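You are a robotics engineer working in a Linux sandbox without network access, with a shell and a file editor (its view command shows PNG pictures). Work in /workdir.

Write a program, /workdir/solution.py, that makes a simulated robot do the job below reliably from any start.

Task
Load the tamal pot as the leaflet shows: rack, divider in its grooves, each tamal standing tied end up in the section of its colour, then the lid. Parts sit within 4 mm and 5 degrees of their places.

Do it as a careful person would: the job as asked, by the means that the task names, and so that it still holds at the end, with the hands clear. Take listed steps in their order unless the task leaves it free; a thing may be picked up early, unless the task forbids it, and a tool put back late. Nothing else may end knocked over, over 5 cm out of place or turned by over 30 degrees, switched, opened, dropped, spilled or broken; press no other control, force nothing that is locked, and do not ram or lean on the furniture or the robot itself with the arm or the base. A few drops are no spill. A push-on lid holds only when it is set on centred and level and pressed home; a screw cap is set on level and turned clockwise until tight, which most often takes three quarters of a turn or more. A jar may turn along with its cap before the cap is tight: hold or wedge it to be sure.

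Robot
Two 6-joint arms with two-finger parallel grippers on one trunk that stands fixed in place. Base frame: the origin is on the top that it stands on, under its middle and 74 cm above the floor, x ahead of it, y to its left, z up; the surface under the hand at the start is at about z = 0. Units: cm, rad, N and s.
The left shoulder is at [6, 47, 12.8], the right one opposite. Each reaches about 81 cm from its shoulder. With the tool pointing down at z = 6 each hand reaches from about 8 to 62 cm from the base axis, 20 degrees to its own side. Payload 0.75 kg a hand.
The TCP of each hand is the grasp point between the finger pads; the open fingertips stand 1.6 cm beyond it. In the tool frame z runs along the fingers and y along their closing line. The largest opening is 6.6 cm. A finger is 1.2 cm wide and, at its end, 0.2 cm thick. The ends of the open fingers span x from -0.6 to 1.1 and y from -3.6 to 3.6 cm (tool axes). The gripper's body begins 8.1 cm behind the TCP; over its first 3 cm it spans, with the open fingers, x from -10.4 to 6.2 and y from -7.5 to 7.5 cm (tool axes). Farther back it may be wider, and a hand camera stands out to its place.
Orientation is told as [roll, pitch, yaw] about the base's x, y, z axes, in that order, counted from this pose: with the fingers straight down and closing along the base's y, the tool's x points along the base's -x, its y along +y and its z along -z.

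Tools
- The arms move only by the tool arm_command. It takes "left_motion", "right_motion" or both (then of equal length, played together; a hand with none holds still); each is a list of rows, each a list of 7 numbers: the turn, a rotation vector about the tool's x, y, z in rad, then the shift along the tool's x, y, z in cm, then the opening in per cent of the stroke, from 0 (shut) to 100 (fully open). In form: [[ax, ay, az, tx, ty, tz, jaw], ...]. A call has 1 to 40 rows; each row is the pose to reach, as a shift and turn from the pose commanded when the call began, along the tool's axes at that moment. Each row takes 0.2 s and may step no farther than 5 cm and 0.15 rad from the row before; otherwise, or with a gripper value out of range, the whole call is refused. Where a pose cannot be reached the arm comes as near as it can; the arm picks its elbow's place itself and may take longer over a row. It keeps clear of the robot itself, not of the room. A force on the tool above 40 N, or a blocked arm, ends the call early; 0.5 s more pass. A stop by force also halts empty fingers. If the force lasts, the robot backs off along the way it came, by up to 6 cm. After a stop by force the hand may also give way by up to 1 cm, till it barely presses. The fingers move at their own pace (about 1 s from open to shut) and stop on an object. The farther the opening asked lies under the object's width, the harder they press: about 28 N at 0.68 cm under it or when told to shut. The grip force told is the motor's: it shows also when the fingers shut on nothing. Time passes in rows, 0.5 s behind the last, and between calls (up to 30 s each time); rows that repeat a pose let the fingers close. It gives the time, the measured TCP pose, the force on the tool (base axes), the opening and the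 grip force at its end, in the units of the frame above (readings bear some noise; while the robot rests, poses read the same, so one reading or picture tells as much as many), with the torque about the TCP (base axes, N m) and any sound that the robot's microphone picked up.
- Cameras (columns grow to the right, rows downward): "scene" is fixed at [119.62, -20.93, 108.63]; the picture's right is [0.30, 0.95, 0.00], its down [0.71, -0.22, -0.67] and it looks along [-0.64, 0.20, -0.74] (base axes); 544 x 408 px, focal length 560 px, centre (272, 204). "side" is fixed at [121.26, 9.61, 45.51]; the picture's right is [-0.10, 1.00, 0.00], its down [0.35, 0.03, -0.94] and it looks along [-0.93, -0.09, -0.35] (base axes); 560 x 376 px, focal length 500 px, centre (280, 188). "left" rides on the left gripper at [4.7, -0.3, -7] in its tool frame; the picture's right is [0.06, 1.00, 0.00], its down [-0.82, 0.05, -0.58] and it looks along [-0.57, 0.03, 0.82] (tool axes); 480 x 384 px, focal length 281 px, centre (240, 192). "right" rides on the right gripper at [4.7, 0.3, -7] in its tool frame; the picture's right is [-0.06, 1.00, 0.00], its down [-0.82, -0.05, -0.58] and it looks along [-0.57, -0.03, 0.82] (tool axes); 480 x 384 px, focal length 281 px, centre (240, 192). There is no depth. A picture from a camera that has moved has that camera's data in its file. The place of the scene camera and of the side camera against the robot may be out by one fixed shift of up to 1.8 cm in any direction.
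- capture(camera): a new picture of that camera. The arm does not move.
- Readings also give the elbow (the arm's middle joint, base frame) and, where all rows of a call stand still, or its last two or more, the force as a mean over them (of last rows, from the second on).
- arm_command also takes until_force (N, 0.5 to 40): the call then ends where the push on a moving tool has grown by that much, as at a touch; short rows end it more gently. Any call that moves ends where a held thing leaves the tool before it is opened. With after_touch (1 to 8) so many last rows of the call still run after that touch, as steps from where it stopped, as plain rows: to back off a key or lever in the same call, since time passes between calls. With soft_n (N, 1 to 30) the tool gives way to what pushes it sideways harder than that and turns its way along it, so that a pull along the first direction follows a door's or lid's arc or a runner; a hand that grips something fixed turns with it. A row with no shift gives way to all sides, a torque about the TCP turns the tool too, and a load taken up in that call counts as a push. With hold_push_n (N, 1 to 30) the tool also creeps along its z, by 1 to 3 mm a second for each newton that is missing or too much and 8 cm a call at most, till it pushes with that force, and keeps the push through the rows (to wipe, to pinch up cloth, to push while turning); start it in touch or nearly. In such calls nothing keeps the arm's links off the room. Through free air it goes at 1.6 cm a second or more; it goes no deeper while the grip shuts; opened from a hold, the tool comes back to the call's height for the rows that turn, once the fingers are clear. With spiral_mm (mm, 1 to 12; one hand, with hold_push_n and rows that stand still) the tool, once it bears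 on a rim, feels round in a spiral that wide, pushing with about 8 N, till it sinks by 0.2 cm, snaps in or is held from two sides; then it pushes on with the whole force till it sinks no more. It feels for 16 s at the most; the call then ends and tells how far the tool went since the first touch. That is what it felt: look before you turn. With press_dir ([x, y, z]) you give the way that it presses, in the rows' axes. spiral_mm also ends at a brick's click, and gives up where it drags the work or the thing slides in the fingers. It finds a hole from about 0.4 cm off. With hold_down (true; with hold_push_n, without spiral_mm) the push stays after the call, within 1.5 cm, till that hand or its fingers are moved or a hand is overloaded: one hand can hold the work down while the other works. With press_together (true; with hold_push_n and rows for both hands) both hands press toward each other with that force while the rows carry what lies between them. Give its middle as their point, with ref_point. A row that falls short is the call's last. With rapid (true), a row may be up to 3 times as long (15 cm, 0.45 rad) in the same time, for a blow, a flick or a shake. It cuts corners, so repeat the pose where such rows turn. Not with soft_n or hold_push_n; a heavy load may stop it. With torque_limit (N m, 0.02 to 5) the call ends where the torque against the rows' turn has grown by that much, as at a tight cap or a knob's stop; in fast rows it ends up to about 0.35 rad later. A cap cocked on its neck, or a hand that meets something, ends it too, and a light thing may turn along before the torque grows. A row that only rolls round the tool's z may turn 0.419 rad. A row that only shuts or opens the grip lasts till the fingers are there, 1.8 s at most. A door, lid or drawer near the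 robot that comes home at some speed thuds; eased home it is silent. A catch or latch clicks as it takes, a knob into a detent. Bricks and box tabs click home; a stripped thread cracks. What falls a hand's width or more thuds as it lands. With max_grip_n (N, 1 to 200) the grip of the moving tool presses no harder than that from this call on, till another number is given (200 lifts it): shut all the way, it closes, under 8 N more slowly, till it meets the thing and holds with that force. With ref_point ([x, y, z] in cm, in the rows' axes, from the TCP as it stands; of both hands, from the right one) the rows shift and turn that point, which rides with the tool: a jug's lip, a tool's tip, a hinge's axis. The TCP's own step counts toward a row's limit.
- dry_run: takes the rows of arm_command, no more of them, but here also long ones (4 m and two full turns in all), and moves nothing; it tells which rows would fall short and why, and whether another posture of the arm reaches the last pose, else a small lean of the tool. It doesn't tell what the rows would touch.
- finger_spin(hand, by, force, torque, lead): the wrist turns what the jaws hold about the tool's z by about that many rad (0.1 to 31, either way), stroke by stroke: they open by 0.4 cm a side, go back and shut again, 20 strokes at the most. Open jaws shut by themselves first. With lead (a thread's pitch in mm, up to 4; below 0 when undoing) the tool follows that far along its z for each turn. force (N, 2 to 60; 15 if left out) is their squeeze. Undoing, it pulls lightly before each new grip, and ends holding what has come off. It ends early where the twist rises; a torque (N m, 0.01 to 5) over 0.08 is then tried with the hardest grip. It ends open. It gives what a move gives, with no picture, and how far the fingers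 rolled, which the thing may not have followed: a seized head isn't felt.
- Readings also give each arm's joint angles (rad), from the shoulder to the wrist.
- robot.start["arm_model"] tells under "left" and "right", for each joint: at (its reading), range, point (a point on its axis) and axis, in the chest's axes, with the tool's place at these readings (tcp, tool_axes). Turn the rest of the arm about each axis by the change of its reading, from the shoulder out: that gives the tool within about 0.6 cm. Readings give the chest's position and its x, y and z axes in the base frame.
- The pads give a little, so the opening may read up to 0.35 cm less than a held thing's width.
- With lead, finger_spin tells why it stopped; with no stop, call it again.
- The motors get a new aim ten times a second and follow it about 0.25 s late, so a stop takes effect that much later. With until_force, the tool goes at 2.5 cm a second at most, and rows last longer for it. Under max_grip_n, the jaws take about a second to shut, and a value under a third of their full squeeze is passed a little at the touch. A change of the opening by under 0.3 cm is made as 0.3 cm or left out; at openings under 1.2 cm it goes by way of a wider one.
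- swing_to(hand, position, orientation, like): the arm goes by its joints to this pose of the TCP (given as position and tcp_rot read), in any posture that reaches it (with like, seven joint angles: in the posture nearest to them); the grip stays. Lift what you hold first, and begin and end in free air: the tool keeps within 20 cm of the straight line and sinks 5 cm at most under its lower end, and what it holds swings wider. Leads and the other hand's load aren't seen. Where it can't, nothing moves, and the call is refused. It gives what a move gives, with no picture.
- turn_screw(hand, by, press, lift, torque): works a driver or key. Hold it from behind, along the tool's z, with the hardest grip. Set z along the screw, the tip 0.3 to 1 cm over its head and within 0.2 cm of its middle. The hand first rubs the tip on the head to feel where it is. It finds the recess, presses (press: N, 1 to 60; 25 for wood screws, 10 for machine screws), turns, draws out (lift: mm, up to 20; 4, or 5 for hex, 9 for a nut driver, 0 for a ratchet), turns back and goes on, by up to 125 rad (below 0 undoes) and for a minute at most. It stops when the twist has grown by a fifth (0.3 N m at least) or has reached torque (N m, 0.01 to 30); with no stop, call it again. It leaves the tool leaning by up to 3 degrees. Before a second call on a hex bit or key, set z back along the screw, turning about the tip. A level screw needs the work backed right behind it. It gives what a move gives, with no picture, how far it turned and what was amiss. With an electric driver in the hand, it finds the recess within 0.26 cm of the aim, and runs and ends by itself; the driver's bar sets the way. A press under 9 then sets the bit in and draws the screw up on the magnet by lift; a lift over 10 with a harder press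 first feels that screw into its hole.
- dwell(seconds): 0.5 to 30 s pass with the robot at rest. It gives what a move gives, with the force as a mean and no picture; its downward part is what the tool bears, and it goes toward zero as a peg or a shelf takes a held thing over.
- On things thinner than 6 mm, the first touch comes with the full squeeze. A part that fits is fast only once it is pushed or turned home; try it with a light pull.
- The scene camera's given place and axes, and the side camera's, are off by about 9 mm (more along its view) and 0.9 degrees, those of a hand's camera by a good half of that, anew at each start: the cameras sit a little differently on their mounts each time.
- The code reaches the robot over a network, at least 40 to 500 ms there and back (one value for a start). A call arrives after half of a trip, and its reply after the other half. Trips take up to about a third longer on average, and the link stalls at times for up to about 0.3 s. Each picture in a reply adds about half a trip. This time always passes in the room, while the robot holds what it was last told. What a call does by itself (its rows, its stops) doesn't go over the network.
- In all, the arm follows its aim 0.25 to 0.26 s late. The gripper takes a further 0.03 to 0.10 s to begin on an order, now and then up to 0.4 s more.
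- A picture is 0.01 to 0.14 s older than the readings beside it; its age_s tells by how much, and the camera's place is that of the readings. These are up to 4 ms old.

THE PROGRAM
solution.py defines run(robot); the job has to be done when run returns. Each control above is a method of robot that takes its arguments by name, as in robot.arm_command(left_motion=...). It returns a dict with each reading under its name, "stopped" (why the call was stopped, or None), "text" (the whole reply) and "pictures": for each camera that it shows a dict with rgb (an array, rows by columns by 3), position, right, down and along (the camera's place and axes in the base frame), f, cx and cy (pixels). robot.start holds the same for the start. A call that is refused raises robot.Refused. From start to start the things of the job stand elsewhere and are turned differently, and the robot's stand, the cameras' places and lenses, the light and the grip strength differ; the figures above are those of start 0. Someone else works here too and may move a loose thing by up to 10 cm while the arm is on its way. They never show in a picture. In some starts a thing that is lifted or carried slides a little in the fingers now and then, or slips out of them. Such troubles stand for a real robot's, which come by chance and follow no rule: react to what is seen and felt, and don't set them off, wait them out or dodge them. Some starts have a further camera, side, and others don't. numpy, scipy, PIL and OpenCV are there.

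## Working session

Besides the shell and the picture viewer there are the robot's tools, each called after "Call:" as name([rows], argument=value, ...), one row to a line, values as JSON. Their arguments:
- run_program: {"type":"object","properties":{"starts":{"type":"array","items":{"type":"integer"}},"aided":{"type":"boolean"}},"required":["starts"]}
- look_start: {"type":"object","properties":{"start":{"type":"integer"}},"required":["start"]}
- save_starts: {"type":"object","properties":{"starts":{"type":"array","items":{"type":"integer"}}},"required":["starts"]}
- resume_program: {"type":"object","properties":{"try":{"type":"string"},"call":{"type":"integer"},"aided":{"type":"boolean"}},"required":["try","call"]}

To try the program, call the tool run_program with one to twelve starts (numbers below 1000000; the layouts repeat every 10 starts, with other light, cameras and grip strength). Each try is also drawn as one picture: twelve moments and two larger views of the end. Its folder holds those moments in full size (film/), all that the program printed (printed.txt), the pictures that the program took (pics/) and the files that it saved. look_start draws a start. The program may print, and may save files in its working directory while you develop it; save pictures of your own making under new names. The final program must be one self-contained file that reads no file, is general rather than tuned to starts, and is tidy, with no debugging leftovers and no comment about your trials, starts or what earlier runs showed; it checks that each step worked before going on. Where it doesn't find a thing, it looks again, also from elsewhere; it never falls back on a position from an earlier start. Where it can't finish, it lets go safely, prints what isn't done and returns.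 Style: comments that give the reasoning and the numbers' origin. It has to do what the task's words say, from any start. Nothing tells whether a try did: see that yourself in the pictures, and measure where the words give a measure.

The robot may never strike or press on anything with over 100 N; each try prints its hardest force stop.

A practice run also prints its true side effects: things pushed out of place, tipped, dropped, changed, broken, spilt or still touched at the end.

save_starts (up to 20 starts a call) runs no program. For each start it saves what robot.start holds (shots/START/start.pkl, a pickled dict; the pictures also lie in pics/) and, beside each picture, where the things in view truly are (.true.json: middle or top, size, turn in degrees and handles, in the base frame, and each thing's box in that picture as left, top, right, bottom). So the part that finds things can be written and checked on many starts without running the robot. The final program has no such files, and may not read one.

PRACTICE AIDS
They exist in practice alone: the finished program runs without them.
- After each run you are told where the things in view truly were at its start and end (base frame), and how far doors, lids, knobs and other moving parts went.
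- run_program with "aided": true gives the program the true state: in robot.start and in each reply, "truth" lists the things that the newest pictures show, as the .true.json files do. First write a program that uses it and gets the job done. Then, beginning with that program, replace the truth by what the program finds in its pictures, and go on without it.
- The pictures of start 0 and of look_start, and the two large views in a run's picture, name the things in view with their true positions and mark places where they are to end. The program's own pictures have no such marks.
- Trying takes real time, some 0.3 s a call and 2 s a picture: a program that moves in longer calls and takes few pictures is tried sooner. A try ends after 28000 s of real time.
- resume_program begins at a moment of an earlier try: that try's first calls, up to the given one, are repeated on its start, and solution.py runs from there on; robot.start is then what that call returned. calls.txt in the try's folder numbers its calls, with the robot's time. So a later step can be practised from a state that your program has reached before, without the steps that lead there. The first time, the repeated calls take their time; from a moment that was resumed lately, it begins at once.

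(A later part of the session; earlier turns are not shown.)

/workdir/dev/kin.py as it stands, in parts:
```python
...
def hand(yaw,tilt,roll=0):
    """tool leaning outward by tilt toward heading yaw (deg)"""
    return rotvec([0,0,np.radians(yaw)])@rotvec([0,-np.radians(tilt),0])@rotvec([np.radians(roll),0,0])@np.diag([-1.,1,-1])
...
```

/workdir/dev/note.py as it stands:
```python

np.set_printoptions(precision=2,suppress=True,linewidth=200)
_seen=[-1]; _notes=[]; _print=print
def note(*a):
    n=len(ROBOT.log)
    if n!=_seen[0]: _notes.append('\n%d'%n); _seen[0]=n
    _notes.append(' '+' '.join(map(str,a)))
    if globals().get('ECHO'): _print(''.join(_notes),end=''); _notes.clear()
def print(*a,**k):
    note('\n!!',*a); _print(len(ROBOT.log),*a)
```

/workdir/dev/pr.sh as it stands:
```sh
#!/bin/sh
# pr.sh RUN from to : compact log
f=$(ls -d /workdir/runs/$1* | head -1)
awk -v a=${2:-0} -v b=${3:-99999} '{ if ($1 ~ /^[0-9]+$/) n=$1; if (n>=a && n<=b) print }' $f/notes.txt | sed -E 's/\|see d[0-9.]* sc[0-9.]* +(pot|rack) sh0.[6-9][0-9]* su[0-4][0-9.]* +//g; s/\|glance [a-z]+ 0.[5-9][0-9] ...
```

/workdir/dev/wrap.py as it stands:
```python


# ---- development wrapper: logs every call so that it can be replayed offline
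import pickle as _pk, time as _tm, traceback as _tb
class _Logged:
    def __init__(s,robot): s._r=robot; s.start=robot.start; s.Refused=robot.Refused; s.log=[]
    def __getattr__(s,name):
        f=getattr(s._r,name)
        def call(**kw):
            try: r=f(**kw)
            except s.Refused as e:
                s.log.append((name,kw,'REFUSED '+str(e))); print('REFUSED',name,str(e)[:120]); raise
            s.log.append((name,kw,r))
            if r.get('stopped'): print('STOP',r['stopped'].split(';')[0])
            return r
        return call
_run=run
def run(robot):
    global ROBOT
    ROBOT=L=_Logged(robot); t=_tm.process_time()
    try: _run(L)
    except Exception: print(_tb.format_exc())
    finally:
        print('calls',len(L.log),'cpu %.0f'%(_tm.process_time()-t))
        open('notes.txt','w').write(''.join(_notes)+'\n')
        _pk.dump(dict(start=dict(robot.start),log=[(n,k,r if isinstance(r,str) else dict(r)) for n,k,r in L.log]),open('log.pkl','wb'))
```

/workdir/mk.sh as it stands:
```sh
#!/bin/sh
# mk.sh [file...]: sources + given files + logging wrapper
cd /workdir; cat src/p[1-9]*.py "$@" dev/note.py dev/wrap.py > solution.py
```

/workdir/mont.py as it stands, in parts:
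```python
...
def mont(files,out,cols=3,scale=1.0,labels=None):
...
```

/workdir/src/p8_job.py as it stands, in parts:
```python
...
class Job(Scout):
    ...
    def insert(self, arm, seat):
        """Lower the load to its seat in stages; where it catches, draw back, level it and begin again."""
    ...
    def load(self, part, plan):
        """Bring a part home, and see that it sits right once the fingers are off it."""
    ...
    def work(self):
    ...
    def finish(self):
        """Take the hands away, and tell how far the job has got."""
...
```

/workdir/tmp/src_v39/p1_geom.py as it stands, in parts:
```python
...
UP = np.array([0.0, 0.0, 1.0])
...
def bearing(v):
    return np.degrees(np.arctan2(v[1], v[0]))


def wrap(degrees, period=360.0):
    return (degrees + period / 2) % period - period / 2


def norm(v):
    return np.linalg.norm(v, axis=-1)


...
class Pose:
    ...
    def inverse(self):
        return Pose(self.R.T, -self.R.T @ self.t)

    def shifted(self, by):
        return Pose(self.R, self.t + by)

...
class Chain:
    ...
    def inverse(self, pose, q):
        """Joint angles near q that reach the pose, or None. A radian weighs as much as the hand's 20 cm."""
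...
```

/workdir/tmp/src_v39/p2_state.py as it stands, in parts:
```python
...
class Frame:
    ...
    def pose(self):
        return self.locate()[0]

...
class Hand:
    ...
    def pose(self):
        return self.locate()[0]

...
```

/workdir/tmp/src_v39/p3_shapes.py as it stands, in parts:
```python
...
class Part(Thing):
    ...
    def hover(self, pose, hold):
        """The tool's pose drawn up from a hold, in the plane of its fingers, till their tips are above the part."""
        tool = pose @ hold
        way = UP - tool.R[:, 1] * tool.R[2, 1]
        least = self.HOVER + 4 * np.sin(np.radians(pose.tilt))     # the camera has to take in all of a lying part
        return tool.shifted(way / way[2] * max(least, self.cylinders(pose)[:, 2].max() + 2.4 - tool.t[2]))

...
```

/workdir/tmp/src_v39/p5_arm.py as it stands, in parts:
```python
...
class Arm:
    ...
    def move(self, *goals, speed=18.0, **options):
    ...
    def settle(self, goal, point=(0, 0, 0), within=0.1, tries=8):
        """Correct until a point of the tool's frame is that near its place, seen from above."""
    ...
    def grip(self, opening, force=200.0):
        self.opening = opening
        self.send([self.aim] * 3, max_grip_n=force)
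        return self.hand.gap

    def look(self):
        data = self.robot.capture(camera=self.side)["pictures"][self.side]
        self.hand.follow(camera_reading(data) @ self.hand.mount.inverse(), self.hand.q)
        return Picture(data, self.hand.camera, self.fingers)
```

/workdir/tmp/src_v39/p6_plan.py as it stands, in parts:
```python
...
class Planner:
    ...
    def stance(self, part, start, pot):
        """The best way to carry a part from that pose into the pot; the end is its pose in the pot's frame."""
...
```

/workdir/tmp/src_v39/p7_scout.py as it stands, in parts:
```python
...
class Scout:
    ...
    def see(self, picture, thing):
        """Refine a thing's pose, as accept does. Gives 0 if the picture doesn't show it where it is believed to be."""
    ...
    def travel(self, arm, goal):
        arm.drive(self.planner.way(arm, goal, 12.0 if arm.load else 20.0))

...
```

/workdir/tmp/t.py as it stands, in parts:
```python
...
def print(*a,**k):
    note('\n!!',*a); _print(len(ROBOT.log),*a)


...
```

View /workdir/runs/041_start145/film.png

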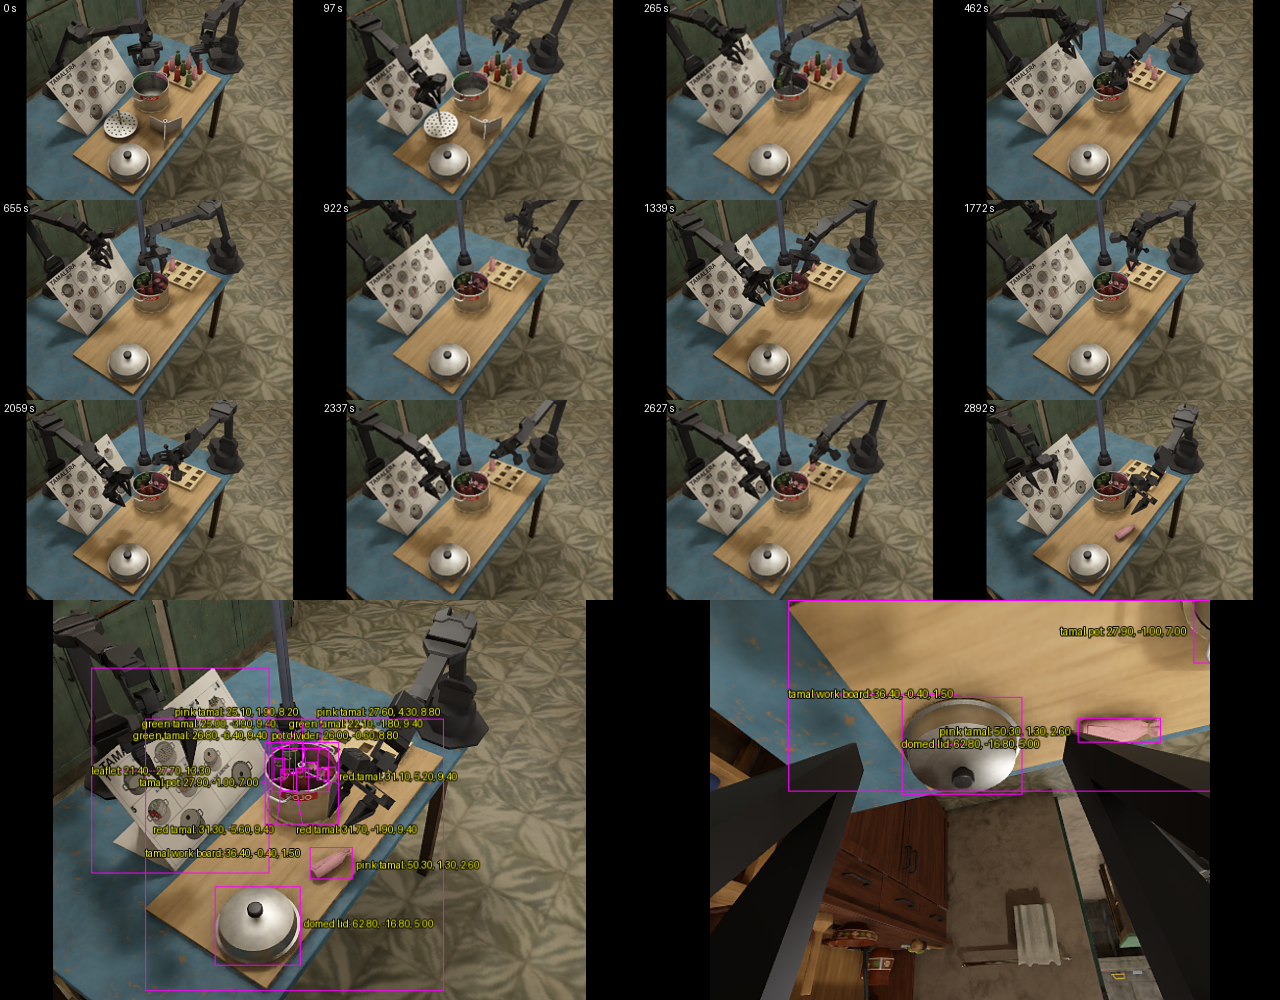

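```bash
cd /workdir && cat > tmp/pics.py <<'EOF'
import sys,pickle,glob,numpy as np,cv2,os
sys.path.insert(0,'/workdir'); from mont import mont
run=sorted(glob.glob(f'/workdir/runs/{sys.argv[1]}*'))[0]
D=pickle.load(open(run+'/log.pkl','rb')); ims=[];labs=[]
for n in map(int,sys.argv[2:]):
    name,k,r=D['log'][n-1]
    ims.append(np.ascontiguousarray(r['pictures'][k['camera']]['rgb'][...,::-1])); labs.append(str(n))
mont(ims,'/workdir/tmp/m.png',int(os.environ.get('COLS',3)),float(os.environ.get('SC',1.3)),labs)
EOF
python3 tmp/pics.py 041_start145 237 241 282 305 306 313
```

```text
(no output)
```

View /workdir/tmp/m.png

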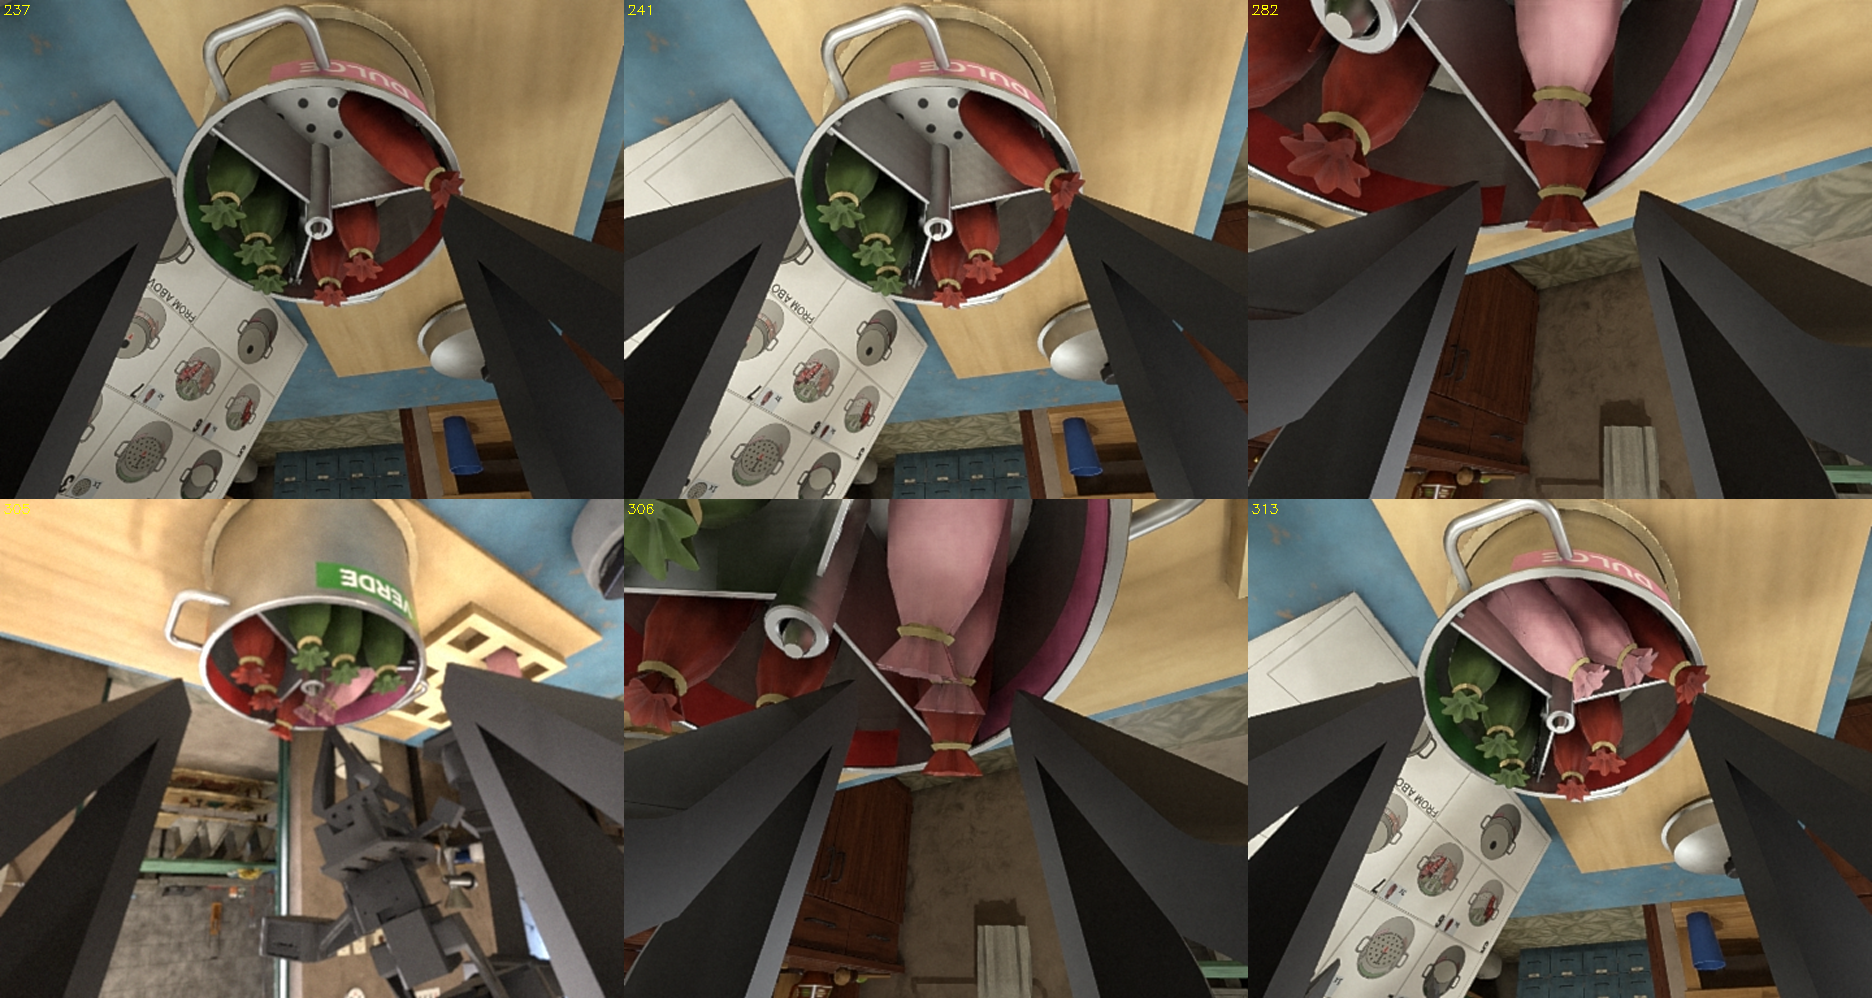

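```bash
cd /workdir && ls dev; cat dev/faults.py; for f in dev/res*; do echo "--- $f"; cat $f; done; cat dev/slips.py | head -40
```

```text
bias.py
colours.py
dims.py
e1.py
e2.py
ed.py
edg.py
evalset.py
explib.py
faults.py
judge.py
kin.py
labels.py
lands.py
lib.py
masks.py
mkset.py
mount.pkl
moves.py
note.py
pics.py
pixels.py
pr.sh
quick.py
replay.py
show.py
slips.py
state.py
survey_only.py
t1.py
t10.py
t11.py
t12.py
t13.py
t2.py
t3.py
t4.py
t5.py
t6.py
t7.py
t8.py
t9.py
tstat.py
util.py
v1.py
v2.py
v3.py
v4.py
v5.py
v6.py
v7.py
v8.py
v9.py
wrap.py
x1.py
x10.py
x2.py
x3.py
x4.py
x5.py
x6.py
x7.py
x8.py
x9.py
xlib.py


# ---- development only: let go of a load on purpose, to exercise the recovery
_rng=None; _faults=[]
_travel=Scout.travel
P_NEAR,P_FAR,P_STEEL,MOST=0.3,0.0,0.1,2
def _faulty_travel(self,arm,goal):
    global _rng
    if _rng is None: _rng=np.random.default_rng(int(abs(sum(self.robot.start['left_position']))*1000+abs(sum(self.robot.start['pictures']['scene']['position']))*1000))
    part=arm.load
    if not part or len(_faults)>=MOST or part in _faults: return _travel(self,arm,goal)
    angles=self.planner.way(arm,goal,12.0); u=_rng.random(); k=None
    far=np.array([norm((arm.chain.forward(q)[0].t-arm.chain.forward(angles[0])[0].t)[:2]) for q in angles])
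    if isinstance(part,Tamal):
        if u<P_NEAR: k=int(np.argmax(far>_rng.uniform(0.3,2.5)))
        elif u<P_NEAR+P_FAR: k=int(np.argmax(far>far.max()*_rng.uniform(0.3,0.99)))
    elif u<P_STEEL: k=int(len(angles)*_rng.uniform(0.1,0.45))
    if k is None: return arm.drive(angles)
    _faults.append(part)
    arm.drive(angles[:k+1])
    print('INJECT',part.name,part.pose.t.round(1))
    arm.opening=arm.hand.gap+1.3; arm.send([arm.aim]*4)
    arm.opening=0.0; arm.send([arm.aim]*4)
    arm.fix_aim()
    raise Failed('injected slip')
Scout.travel=_faulty_travel
--- dev/res*
"""slips.py RUN...: what followed each slip"""
import sys,glob,re
for run in sorted(sum((glob.glob(f'/workdir/runs/{a}*') for a in sys.argv[1:]),[])):
    try: lines=open(run+'/notes.txt').read().split('\n')
    except FileNotFoundError: continue
    print(run.split('/')[-1]); n=0; want=False
    for l in lines:
        m=re.match(r'^(\d+)',l)
        if m: n=int(m.group(1))
        if 'Beginning anew' in l and 'no arm' not in l: print('  ',n,l.split('anew: ')[1][:90].replace('the left arm was stopped in ','')); want=True
        if 'INJECT' in l: print('  ',n,l)
        if want and '|hunt' in l: print('      ',n,l[l.index('|hunt'):][:90]); want=False
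        if 'RESCUE' in l: print('      ',n,l[:150]); want=True
        if '|down' in l: print('      ',n,l[l.index('|down'):][:60])cat: 'dev/res*': No such file or directory
```

```bash
cd /workdir && cat > dev/freeze.py <<'EOF'
"""freeze.py RUN CALL: replays a logged try and writes tmp/st_RUN_CALL.py, a snippet that restores the job's state"""
import sys,pickle,io,base64,zlib
sys.path.insert(0,'/workdir/dev'); import state
name,n=sys.argv[1],int(sys.argv[2])
G,job,D=state.get(name,n)
assert len(G['ROBOT'].log)==n,len(G['ROBOT'].log)
for a in job.arms: a.__dict__.pop('reply',None)
class P(pickle.Pickler):
    def persistent_id(s,o):
        if o is G['ROBOT']: return 'ROBOT'
        if isinstance(o,type) and G.get(o.__name__) is o and o.__module__=='builtins': return o.__name__
b=io.BytesIO(); P(b).dump(job)
open(f'/workdir/tmp/st_{name}_{n}.py','w').write('\n_STATE=%r\n'%base64.b64encode(zlib.compress(b.getvalue())).decode())
print('ok',len(b.getvalue()),[p.name for p in job.done])
EOF
cat > dev/thaw.py <<'EOF'

# ---- development only: go on from a frozen state
def thaw(robot):
    import pickle,io,base64,zlib
    class U(pickle.Unpickler):
        def persistent_load(s,k): return robot if k=='ROBOT' else globals()[k]
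    job=U(io.BytesIO(zlib.decompress(base64.b64decode(_STATE)))).load()
    if 'upgrade' in globals(): upgrade(job)
    return job
def run(robot):
    job=thaw(robot)
    if 'experiment' in globals(): return experiment(job)
    try: job.work()
    except Missing as missing: print(f"Giving up: {missing}.")
    job.finish()
EOF
export OPENBLAS_NUM_THREADS=1; time python3 dev/freeze.py 041_start145 233; sed -n 228,236p runs/041_start145/calls.txt
```

```text
ok 415021 ['divider', 'green tamal', 'red tamal', 'red tamal', 'green tamal', 'rack', 'green tamal']
228 475.8 s arm_command
229 479.9 s arm_command
230 480.1 s capture
231 484.7 s arm_command
232 485.6 s swing_to
233 487.9 s arm_command
234 488.0 s capture
235 490.8 s arm_command
236 494.5 s arm_command
real	1m32.284s
user	1m29.525s
sys	0m2.122s
```

```bash
cd /workdir && cat > tmp/x1.py <<'EOF'

def experiment(job):
    arm=job.arms[0]; t=[t for t in job.tamales if t.colour=='pink']
    t=min(t,key=lambda t:norm(t.pose.t-[18.4,24,1]))
    plan=job.planner.stance(t,t.pose,job.pot)
    turned=0 if abs(wrap(bearing(plan.hold.R[:,1])-180))<90 else 180
    hold=t.hold(turned,0,10.2*UP)
    arm.opening=3.8
    job.travel(arm,t.hover(t.pose,hold)); job.see(arm.look(),t)
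    for h in (10.6,10.2,9.9,9.6,9.3,9.0,8.7,8.4):
        hold=t.hold(turned,0,h*UP)
        arm.settle(t.pose@hold,t.PAD,0.1,4)
        g=arm.grip(0.0,6.5); arm.look()
        print('tips at %.2f gap %.2f'%(t.pose.inverse()(arm.pose([0.45,0,1.5]))[2],g))
        if h in (9.6,9.3):
            p=arm.pose
            try:
                arm.move(p.shifted(1.5*UP),speed=5.); arm.look(); print('   lifted gap',arm.hand.gap); arm.move(p,speed=4.)
            except Failed as e: print(e)
        arm.grip(3.8)
EOF
./mk.sh tmp/st_041_start145_233.py dev/thaw.py tmp/x1.py
```

```text
(no output)
```

Call:
resume_program(try="041_start145", call=233, aided=true)

```text
start 145: the program ran to its end; ended at 488 s after 0 calls; force stops 0; side effects: none; picture: runs/042_start145/film.png
truly, at the start (base frame, cm): steaming rack middle [42.8, -18.0, 7.5], turned 135.0 degrees; pot divider middle [50.2, 3.2, 5.8], turned -165.0 degrees; green tamal middle [13.4, 19.1, 6.4], turned 135.0 degrees; green tamal middle [22.6, 19.8, 6.4], turned 135.0 degrees; green tamal middle [4.2, 18.4, 6.4], turned 135.0 degrees; red tamal middle [14.1, 28.3, 6.4], turned 135.0 degrees; red tamal middle [12.7, 9.9, 6.4], turned 135.0 degrees; red tamal middle [17.7, 14.8, 6.4], turned 135.0 degrees; pink tamal middle [18.4, 24.0, 6.4], turned 135.0 degrees; pink tamal middle [9.2, 23.3, 6.4], turned 135.0 degrees; pink tamal middle [8.5, 14.1, 6.4], turned 135.0 degrees; domed lid middle [62.8, -16.8, 5.0], turned 135.0 degrees; tamal pot middle [27.9, -1.1, 7.0], turned 135.0 degrees; tamal work board middle [36.4, -0.4, 1.5], turned 135.0 degrees; leaflet middle [21.4, -27.7, 13.3], turned 140.0 degrees
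truly, at the end (base frame, cm): steaming rack middle [27.9, -1.1, 7.9], turned 134.0 degrees; pot divider middle [25.9, -0.6, 8.8], turned -106.0 degrees; green tamal middle [22.0, -1.9, 9.4], turned 47.0 degrees; green tamal middle [26.8, -6.5, 9.4], turned -136.0 degrees; green tamal middle [24.9, -4.0, 9.4], turned 45.0 degrees; red tamal middle [31.7, -2.0, 9.4], turned 165.0 degrees; red tamal middle [30.4, 4.3, 9.2], turned 137.0 degrees; red tamal middle [31.3, -5.6, 9.4], turned 165.0 degrees; pink tamal middle [18.4, 24.0, 6.4], turned 135.0 degrees; pink tamal middle [9.2, 23.3, 6.4], turned 135.0 degrees; pink tamal middle [8.5, 14.1, 6.4], turned 135.0 degrees; domed lid middle [62.8, -16.8, 5.0], turned 135.0 degrees; tamal pot middle [27.9, -1.1, 7.0], turned 135.0 degrees; leaflet middle [21.4, -27.7, 13.3], turned 140.0 degrees; tamal work board middle [36.4, -0.4, 1.5], turned 135.0 degrees
0 Traceback (most recent call last):
  File "solution.py", line 2273, in run
    try: _run(L)
         ~~~~^^^
  File "solution.py", line 2219, in run
    if 'experiment' in globals(): return experiment(job)
                                         ~~~~~~~~~~^^^^^
  File "solution.py", line 2227, in experiment
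    plan=job.planner.stance(t,t.pose,job.pot)
  File "solution.py", line 1410, in stance
    for seat in part.seats(yaw, hold):
                ~~~~~~~~~~^^^^^^^^^^^
  File "solution.py", line 614, in seats
    return [self.section @ Pose(turn_z(by - bearing(hold.R[:, 1])), (*self.slot, self.REST)) for by in (0, 180)]
                                                                    ^^^^^^^^^^^^^^^^^^^^^^^
TypeError: Value after * must be an iterable, not NoneType

0 calls 0 cpu 0
```

```bash
cd /workdir && sed -i 's/    plan=job.planner.stance(t,t.pose,job.pot)/    t.slot=Tamal.SLOTS[0]; plan=job.planner.stance(t,t.pose,job.pot)/' tmp/x1.py && ./mk.sh tmp/st_041_start145_233.py dev/thaw.py tmp/x1.py; export OPENBLAS_NUM_THREADS=1; SC=1.3 COLS=2 python3 tmp/pics.py 041_start145 237 239 241 243
```

```text
(no output)
```

Call:
resume_program(try="041_start145", call=233, aided=true)

```text
start 145: the program ran to its end; ended at 552 s after 44 calls; force stops 0; side effects: none; picture: runs/043_start145/film.png
truly, at the start (base frame, cm): steaming rack middle [42.8, -18.0, 7.5], turned 135.0 degrees; pot divider middle [50.2, 3.2, 5.8], turned -165.0 degrees; green tamal middle [13.4, 19.1, 6.4], turned 135.0 degrees; green tamal middle [22.6, 19.8, 6.4], turned 135.0 degrees; green tamal middle [4.2, 18.4, 6.4], turned 135.0 degrees; red tamal middle [14.1, 28.3, 6.4], turned 135.0 degrees; red tamal middle [12.7, 9.9, 6.4], turned 135.0 degrees; red tamal middle [17.7, 14.8, 6.4], turned 135.0 degrees; pink tamal middle [18.4, 24.0, 6.4], turned 135.0 degrees; pink tamal middle [9.2, 23.3, 6.4], turned 135.0 degrees; pink tamal middle [8.5, 14.1, 6.4], turned 135.0 degrees; domed lid middle [62.8, -16.8, 5.0], turned 135.0 degrees; tamal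 pot middle [27.9, -1.1, 7.0], turned 135.0 degrees; tamal work board middle [36.4, -0.4, 1.5], turned 135.0 degrees; leaflet middle [21.4, -27.7, 13.3], turned 140.0 degrees
truly, at the end (base frame, cm): steaming rack middle [27.9, -1.1, 7.9], turned 134.0 degrees; pot divider middle [25.9, -0.6, 8.8], turned -106.0 degrees; green tamal middle [22.0, -1.9, 9.4], turned 47.0 degrees; green tamal middle [26.8, -6.5, 9.4], turned -136.0 degrees; green tamal middle [24.9, -4.0, 9.4], turned 45.0 degrees; red tamal middle [31.7, -2.0, 9.4], turned 165.0 degrees; red tamal middle [30.4, 4.3, 9.2], turned 136.0 degrees; red tamal middle [31.3, -5.6, 9.4], turned 165.0 degrees; pink tamal middle [18.2, 24.0, 6.4], turned 136.0 degrees; pink tamal middle [9.2, 23.3, 6.4], turned 135.0 degrees; pink tamal middle [8.5, 14.1, 6.4], turned 135.0 degrees; domed lid middle [62.8, -16.8, 5.0], turned 135.0 degrees; leaflet middle [21.4, -27.7, 13.3], turned 140.0 degrees; tamal pot middle [27.9, -1.1, 7.0], turned 135.0 degrees; tamal work board middle [36.4, -0.4, 1.5], turned 135.0 degrees
6 tips at 10.35 gap 0.00
12 tips at 9.89 gap 2.20
15 tips at 9.90 gap 2.20
20 tips at 9.45 gap 2.34
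22    lifted gap 2.34
28 tips at 9.21 gap 2.38
30    lifted gap 2.38
36 tips at 8.96 gap 2.45
40 tips at 8.37 gap 2.55
43 tips at 8.39 gap 2.59
44 calls 44 cpu 1
```

View /workdir/tmp/m.png

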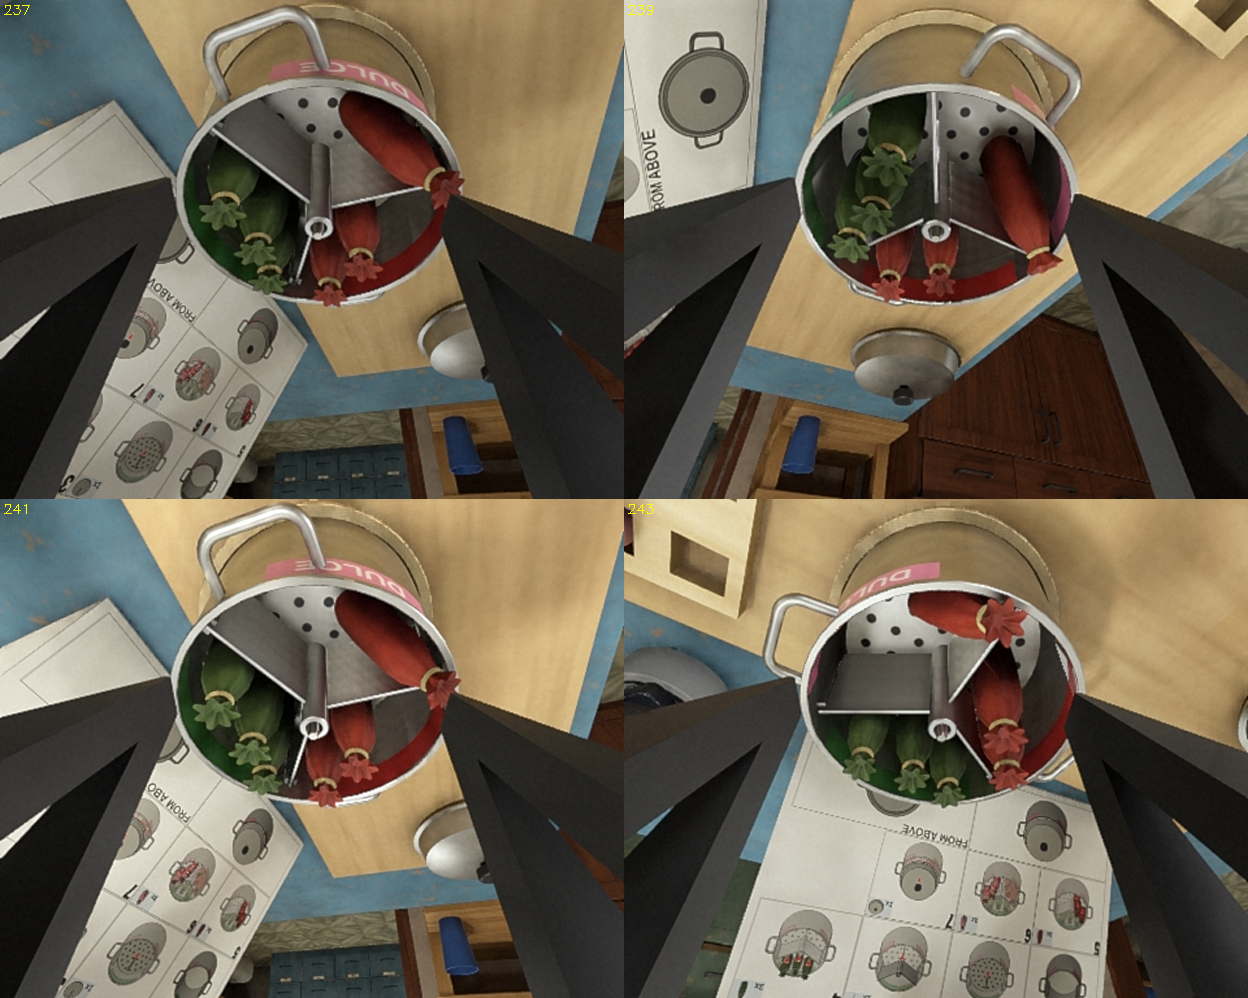

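```bash
cd /workdir && W=200 dev/pr.sh 041_start145 354 966 | sed -E 's/\|see d[0-9.]+ sc0.[0-2][0-9] (pink|red|green) tamal NO//g; s/\|see d[0-9.]+ sc0.[0-9]+ pot NO//g; s/\|see d[0-9.]+ sc[0-9.]+ sh0.[5-9][0-9] su[0-9.]+//g; s/ +/ /g' | grep -vE '^[0-9]+ *$|glance|TROUBLE' | tail -62 | cut -c1-170; echo; W=200 dev/pr.sh 041_start56 40 54;  W=200 dev/pr.sh 041_start144 392 408; grep -h "== lid\|== rack" runs/041_start57/notes.txt
```

```text
760 |see d0.12 sc0.37 pot sh0.48 su2.3 
764 |see d0.15 sc0.27 sh0.00 su0.0 REJ |hunt pink tamal sc0.26 [26.4 5.49 8.9 ] axis [-0.06 0.77 0.63]
766 |see d0.10 sc0.23 sh0.00 su0.0 REJ
770 |see d0.08 sc0.23 sh0.00 su0.0 REJ
772 |hunt pink tamal sc0.54 [29.67 8.15 3.65] axis [ 0.18 -0.46 0.87] 
== RESCUE pink tamal risk 32.4 left lean 45 at 6.2 tool [-0.5 -0.49 -0.71] end [53.73 -2.33 2.7 ] 90.0 [ 0.35 -0.61 -0.71]
784 |gap 3.18
!! STOP stopped in row 11 (left hand): the held thing left the tool
!! the left arm was stopped in row 11 (left hand): the held thing left the tool.
792 |see d0.31 sc0.41 sh0.00 su0.0 REJ 
796 |hunt pink tamal sc0.63 [ 9.2 14.59 1.21] axis [ 0.01 -0.01 1. ] 
== RESCUE pink tamal risk 32.4 left lean 45 at 6.2 tool [-0.51 -0.49 -0.71] end [53.73 -2.33 2.7 ] 90.0 [ 0.35 -0.61 -0.71]
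806 |gap 3.18
808 |gap 3.18 |load sc0.61 ang3 [0.06 0. 0.36] sh0.61 su1.1 
809 |load sc0.60 ang0 [-0.07 0. 0.07] sh0.69 su1.8 
812 |load sc0.34 ang10 [0.22 0.02 1.85] sh0.00 su0.0 REJ
813 |see d2.11 sc0.54 sh0.25 su3.2 REJ
817 |load sc0.29 ang11 [0.22 0.01 1.99] sh0.00 su0.0 REJ
!! the left arm can't reach [49.8 4.5 2.3].
819 |load sc0.65 ang2 [-0.08 0. 0.21] sh0.85 su0.8 
822 |load sc0.65 ang4 [-0.13 0. 0.06] sh0.75 su3.3 
826 |load sc0.64 ang2 [ 0.26 -0.01 -0.25] sh0.79 su1.9 
830 |load sc0.64 ang0 [-0. 0. 0.] sh0.80 su1.2 |down [ 0.2 0.05 -0.1 ] 0.37686687704185406
838 |see d0.31 sc0.37 sh0.00 su0.0 REJ 
842 |hunt pink tamal sc0.65 [ 9.34 14.66 1.08] axis [ 0.01 -0.03 1. ] 
== RESCUE pink tamal risk 32.4 left lean 45 at 6.2 tool [-0.48 -0.52 -0.71] end [53.73 -2.33 2.7 ] 90.0 [ 0.35 -0.61 -0.71]
854 |gap 3.15
856 |gap 3.15 |load sc0.62 ang0 [-0.36 0.01 0.49] sh0.41 su2.2 
857 |load sc0.60 ang1 [-0.36 0.01 0.35] sh0.53 su0.9 
860 |load sc0.56 ang7 [-0.15 -0. 0.13] sh0.62 su2.6 
865 |load sc0.49 ang13 [-0.44 0.01 0.92] sh0.69 su2.4 
!! the left arm can't reach [49.9 4.3 4.7].
867 |load sc0.52 ang5 [-0.18 0.02 0.74] sh0.00 su0.0 REJ
870 |load sc0.65 ang1 [-0.19 0.02 0.46] sh0.86 su0.6 
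875 |load sc0.65 ang1 [-0.07 0.01 0.19] sh0.87 su0.5 
878 |load sc0.65 ang0 [-0.1 0.01 0.28] sh0.87 su1.2 |down [ 0.01 -0.07 -0.23] 0.09592243610155687
886 |see d0.31 sc0.33 sh0.00 su0.0 REJ 
890 |hunt pink tamal sc0.65 [ 9.2 14.85 1.07] axis [ 0.01 -0.04 1. ] 
== RESCUE pink tamal risk 32.4 left lean 45 at 6.2 tool [-0.48 -0.52 -0.71] end [53.73 -2.33 2.7 ] 90.0 [ 0.35 -0.61 -0.71]
900 |gap 3.18
902 |gap 3.18 |load sc0.61 ang1 [-0.44 0.01 0.7 ] sh0.40 su1.5 
903 |load sc0.60 ang1 [-0.29 0. 0.28] sh0.50 su1.0 
906 |load sc0.22 ang10 [-1.05 0.01 -0.14] sh0.26 su2.1 REJ
907 |see d1.62 sc0.65 sh0.38 su3.7 REJ
912 |load sc0.26 ang10 [-0.91 0.01 -0.26] sh0.26 su2.4 REJ
!! the left arm can't reach [49.9 4.3 3.1].
914 |load sc0.61 ang2 [ 0.22 -0. -0.06] sh0.85 su2.1 
917 |load sc0.63 ang0 [-0.13 -0. 0.06] sh0.82 su1.3 
921 |load sc0.65 ang1 [-0.1 -0.01 0.6 ] sh0.82 su0.5 
924 |load sc0.57 ang1 [ 0.03 -0. 0.22] sh0.51 su2.6 |down [-0.04 -0.12 -0.71] 2.2524818652735332
932 |see d0.31 sc0.39 sh0.00 su0.0 REJ 
936 |hunt pink tamal sc0.63 [ 9.16 14.6 1.1 ] axis [0. 0. 1.] 
== RESCUE pink tamal risk 32.4 left lean 45 at 6.2 tool [-0.46 -0.54 -0.71] end [53.73 -2.33 2.7 ] 90.0 [ 0.35 -0.61 -0.71]
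946 |gap 3.04
948 |gap 3.04 |load sc0.62 ang3 [ 0.14 -0. 0.43] sh0.76 su1.2 
949 |load sc0.60 ang0 [-0.07 -0. 0.07] sh0.76 su0.6 
952 |load sc0.54 ang6 [-0.21 0. 0.06] sh0.75 su2.3 
953 |see d0.30 sc0.50 sh0.46 su2.8 
957 |load sc0.54 ang0 [-0.39 -0. 0.45] sh0.73 su1.3 
962 |load sc0.53 ang1 [ 0.26 0. -0.17] sh0.61 su1.0 |down [0.09 0.04 0.38] 1.1317158156523357
!! Not in place: pink tamal, pink tamal, pink tamal, red tamal, lid. 
!! calls 966 cpu 1121

40 |gap 0.7
42 |gap 0.7 |load sc0.64 ang0 [ 0.04 -0. 0.09] sh0.92 su0.8 
45 |see d0.29 sc0.00 pot NO |gap 0.7 |load sc0.64 ang0 [0.08 0. 0.18] sh0.78 su3.0 sh0.92 su3.6 |at [-0.21 -0.28 12.3 ] tilt [-0.02 -0.46] yaw 151.1 [1.2, 2.9, -1.0]
47 |to [0. 0. 6.5]
52 |gap 0.7 |load sc0.61 ang2 [-0. 0. -0.] sh0.83 su7.3 REJ sh0.93 su8.9 REJ 
TROUBLE 
!! the rack isn't seen in the fingers.
53 |load sc0.59 ang2 [-0.05 -0. 0.13] sh0.93 su6.2 
393 |see d0.17 sc0.45 sh0.78 su1.2 |see d0.17 sc0.49 sh0.83 su0.6 |see d0.17 sc0.54 sh0.79 su0.9 |see d0.17 sc0.63 sh0.78 su0.7 |see d0.17 sc0.45 sh0.74 su1.1 |see d0.17 sc0.39 sh0.57 su0.8 |see d0.17
== lid risk 1.4 right yaw 30 lean 45 seat 135 [ 63.45 -15.68 1.19]
398 |see d0.31 sc0.18 lid NO 
TROUBLE 
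!! the lid is no longer where it was.
400 |glance lid 0.27 |disc lid sc0.73 [ 59.41 -10.07] sh0.93 su0.1 |glance leaflet 0.74
402 |see d0.36 sc0.71 sh0.92 su0.8 
== lid risk 1.0 right yaw 30 lean 45 seat 135 [ 59.46 -10.03 1.2 ]
406 |see d0.23 sc0.55 sh0.68 su1.4 
== rack risk 0.3 right yaw 60 lean 25 seat 150 [ 42.53 -17.82   1.21]
== lid risk 2.3 right yaw 30 lean 55 seat -165 [ 62.76 -16.47   1.2 ]
```

```bash
cd /workdir && ls && md5sum solution.py tmp/final_v39.py && cp tmp/final_v39.py solution.py && wc -l src/*.py && cat final.sh mk.sh
```

```text
__pycache__
dev
final.sh
mk.sh
mont.py
pics
runs
shots
solution.py
src
start0
summ.py
tmp
0ade5afeccdabc08c1bef6a6b2e5a285  solution.py
906de1aa3ee39082382d049857cf9fb2  tmp/final_v39.py
    10 src/p0_doc.py
   156 src/p1_geom.py
   139 src/p2_state.py
   412 src/p3_shapes.py
   430 src/p4_sight.py
   179 src/p5_arm.py
   222 src/p6_plan.py
   315 src/p7_scout.py
   352 src/p8_job.py
  2215 total
#!/bin/sh
# the clean program: sources without the debug lines
cd /workdir; cat src/p[0-9]*.py | grep -v '#D$' > solution.py
#!/bin/sh
# mk.sh [file...]: sources + given files + logging wrapper
cd /workdir; cat src/p[1-9]*.py "$@" dev/note.py dev/wrap.py > solution.py
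```

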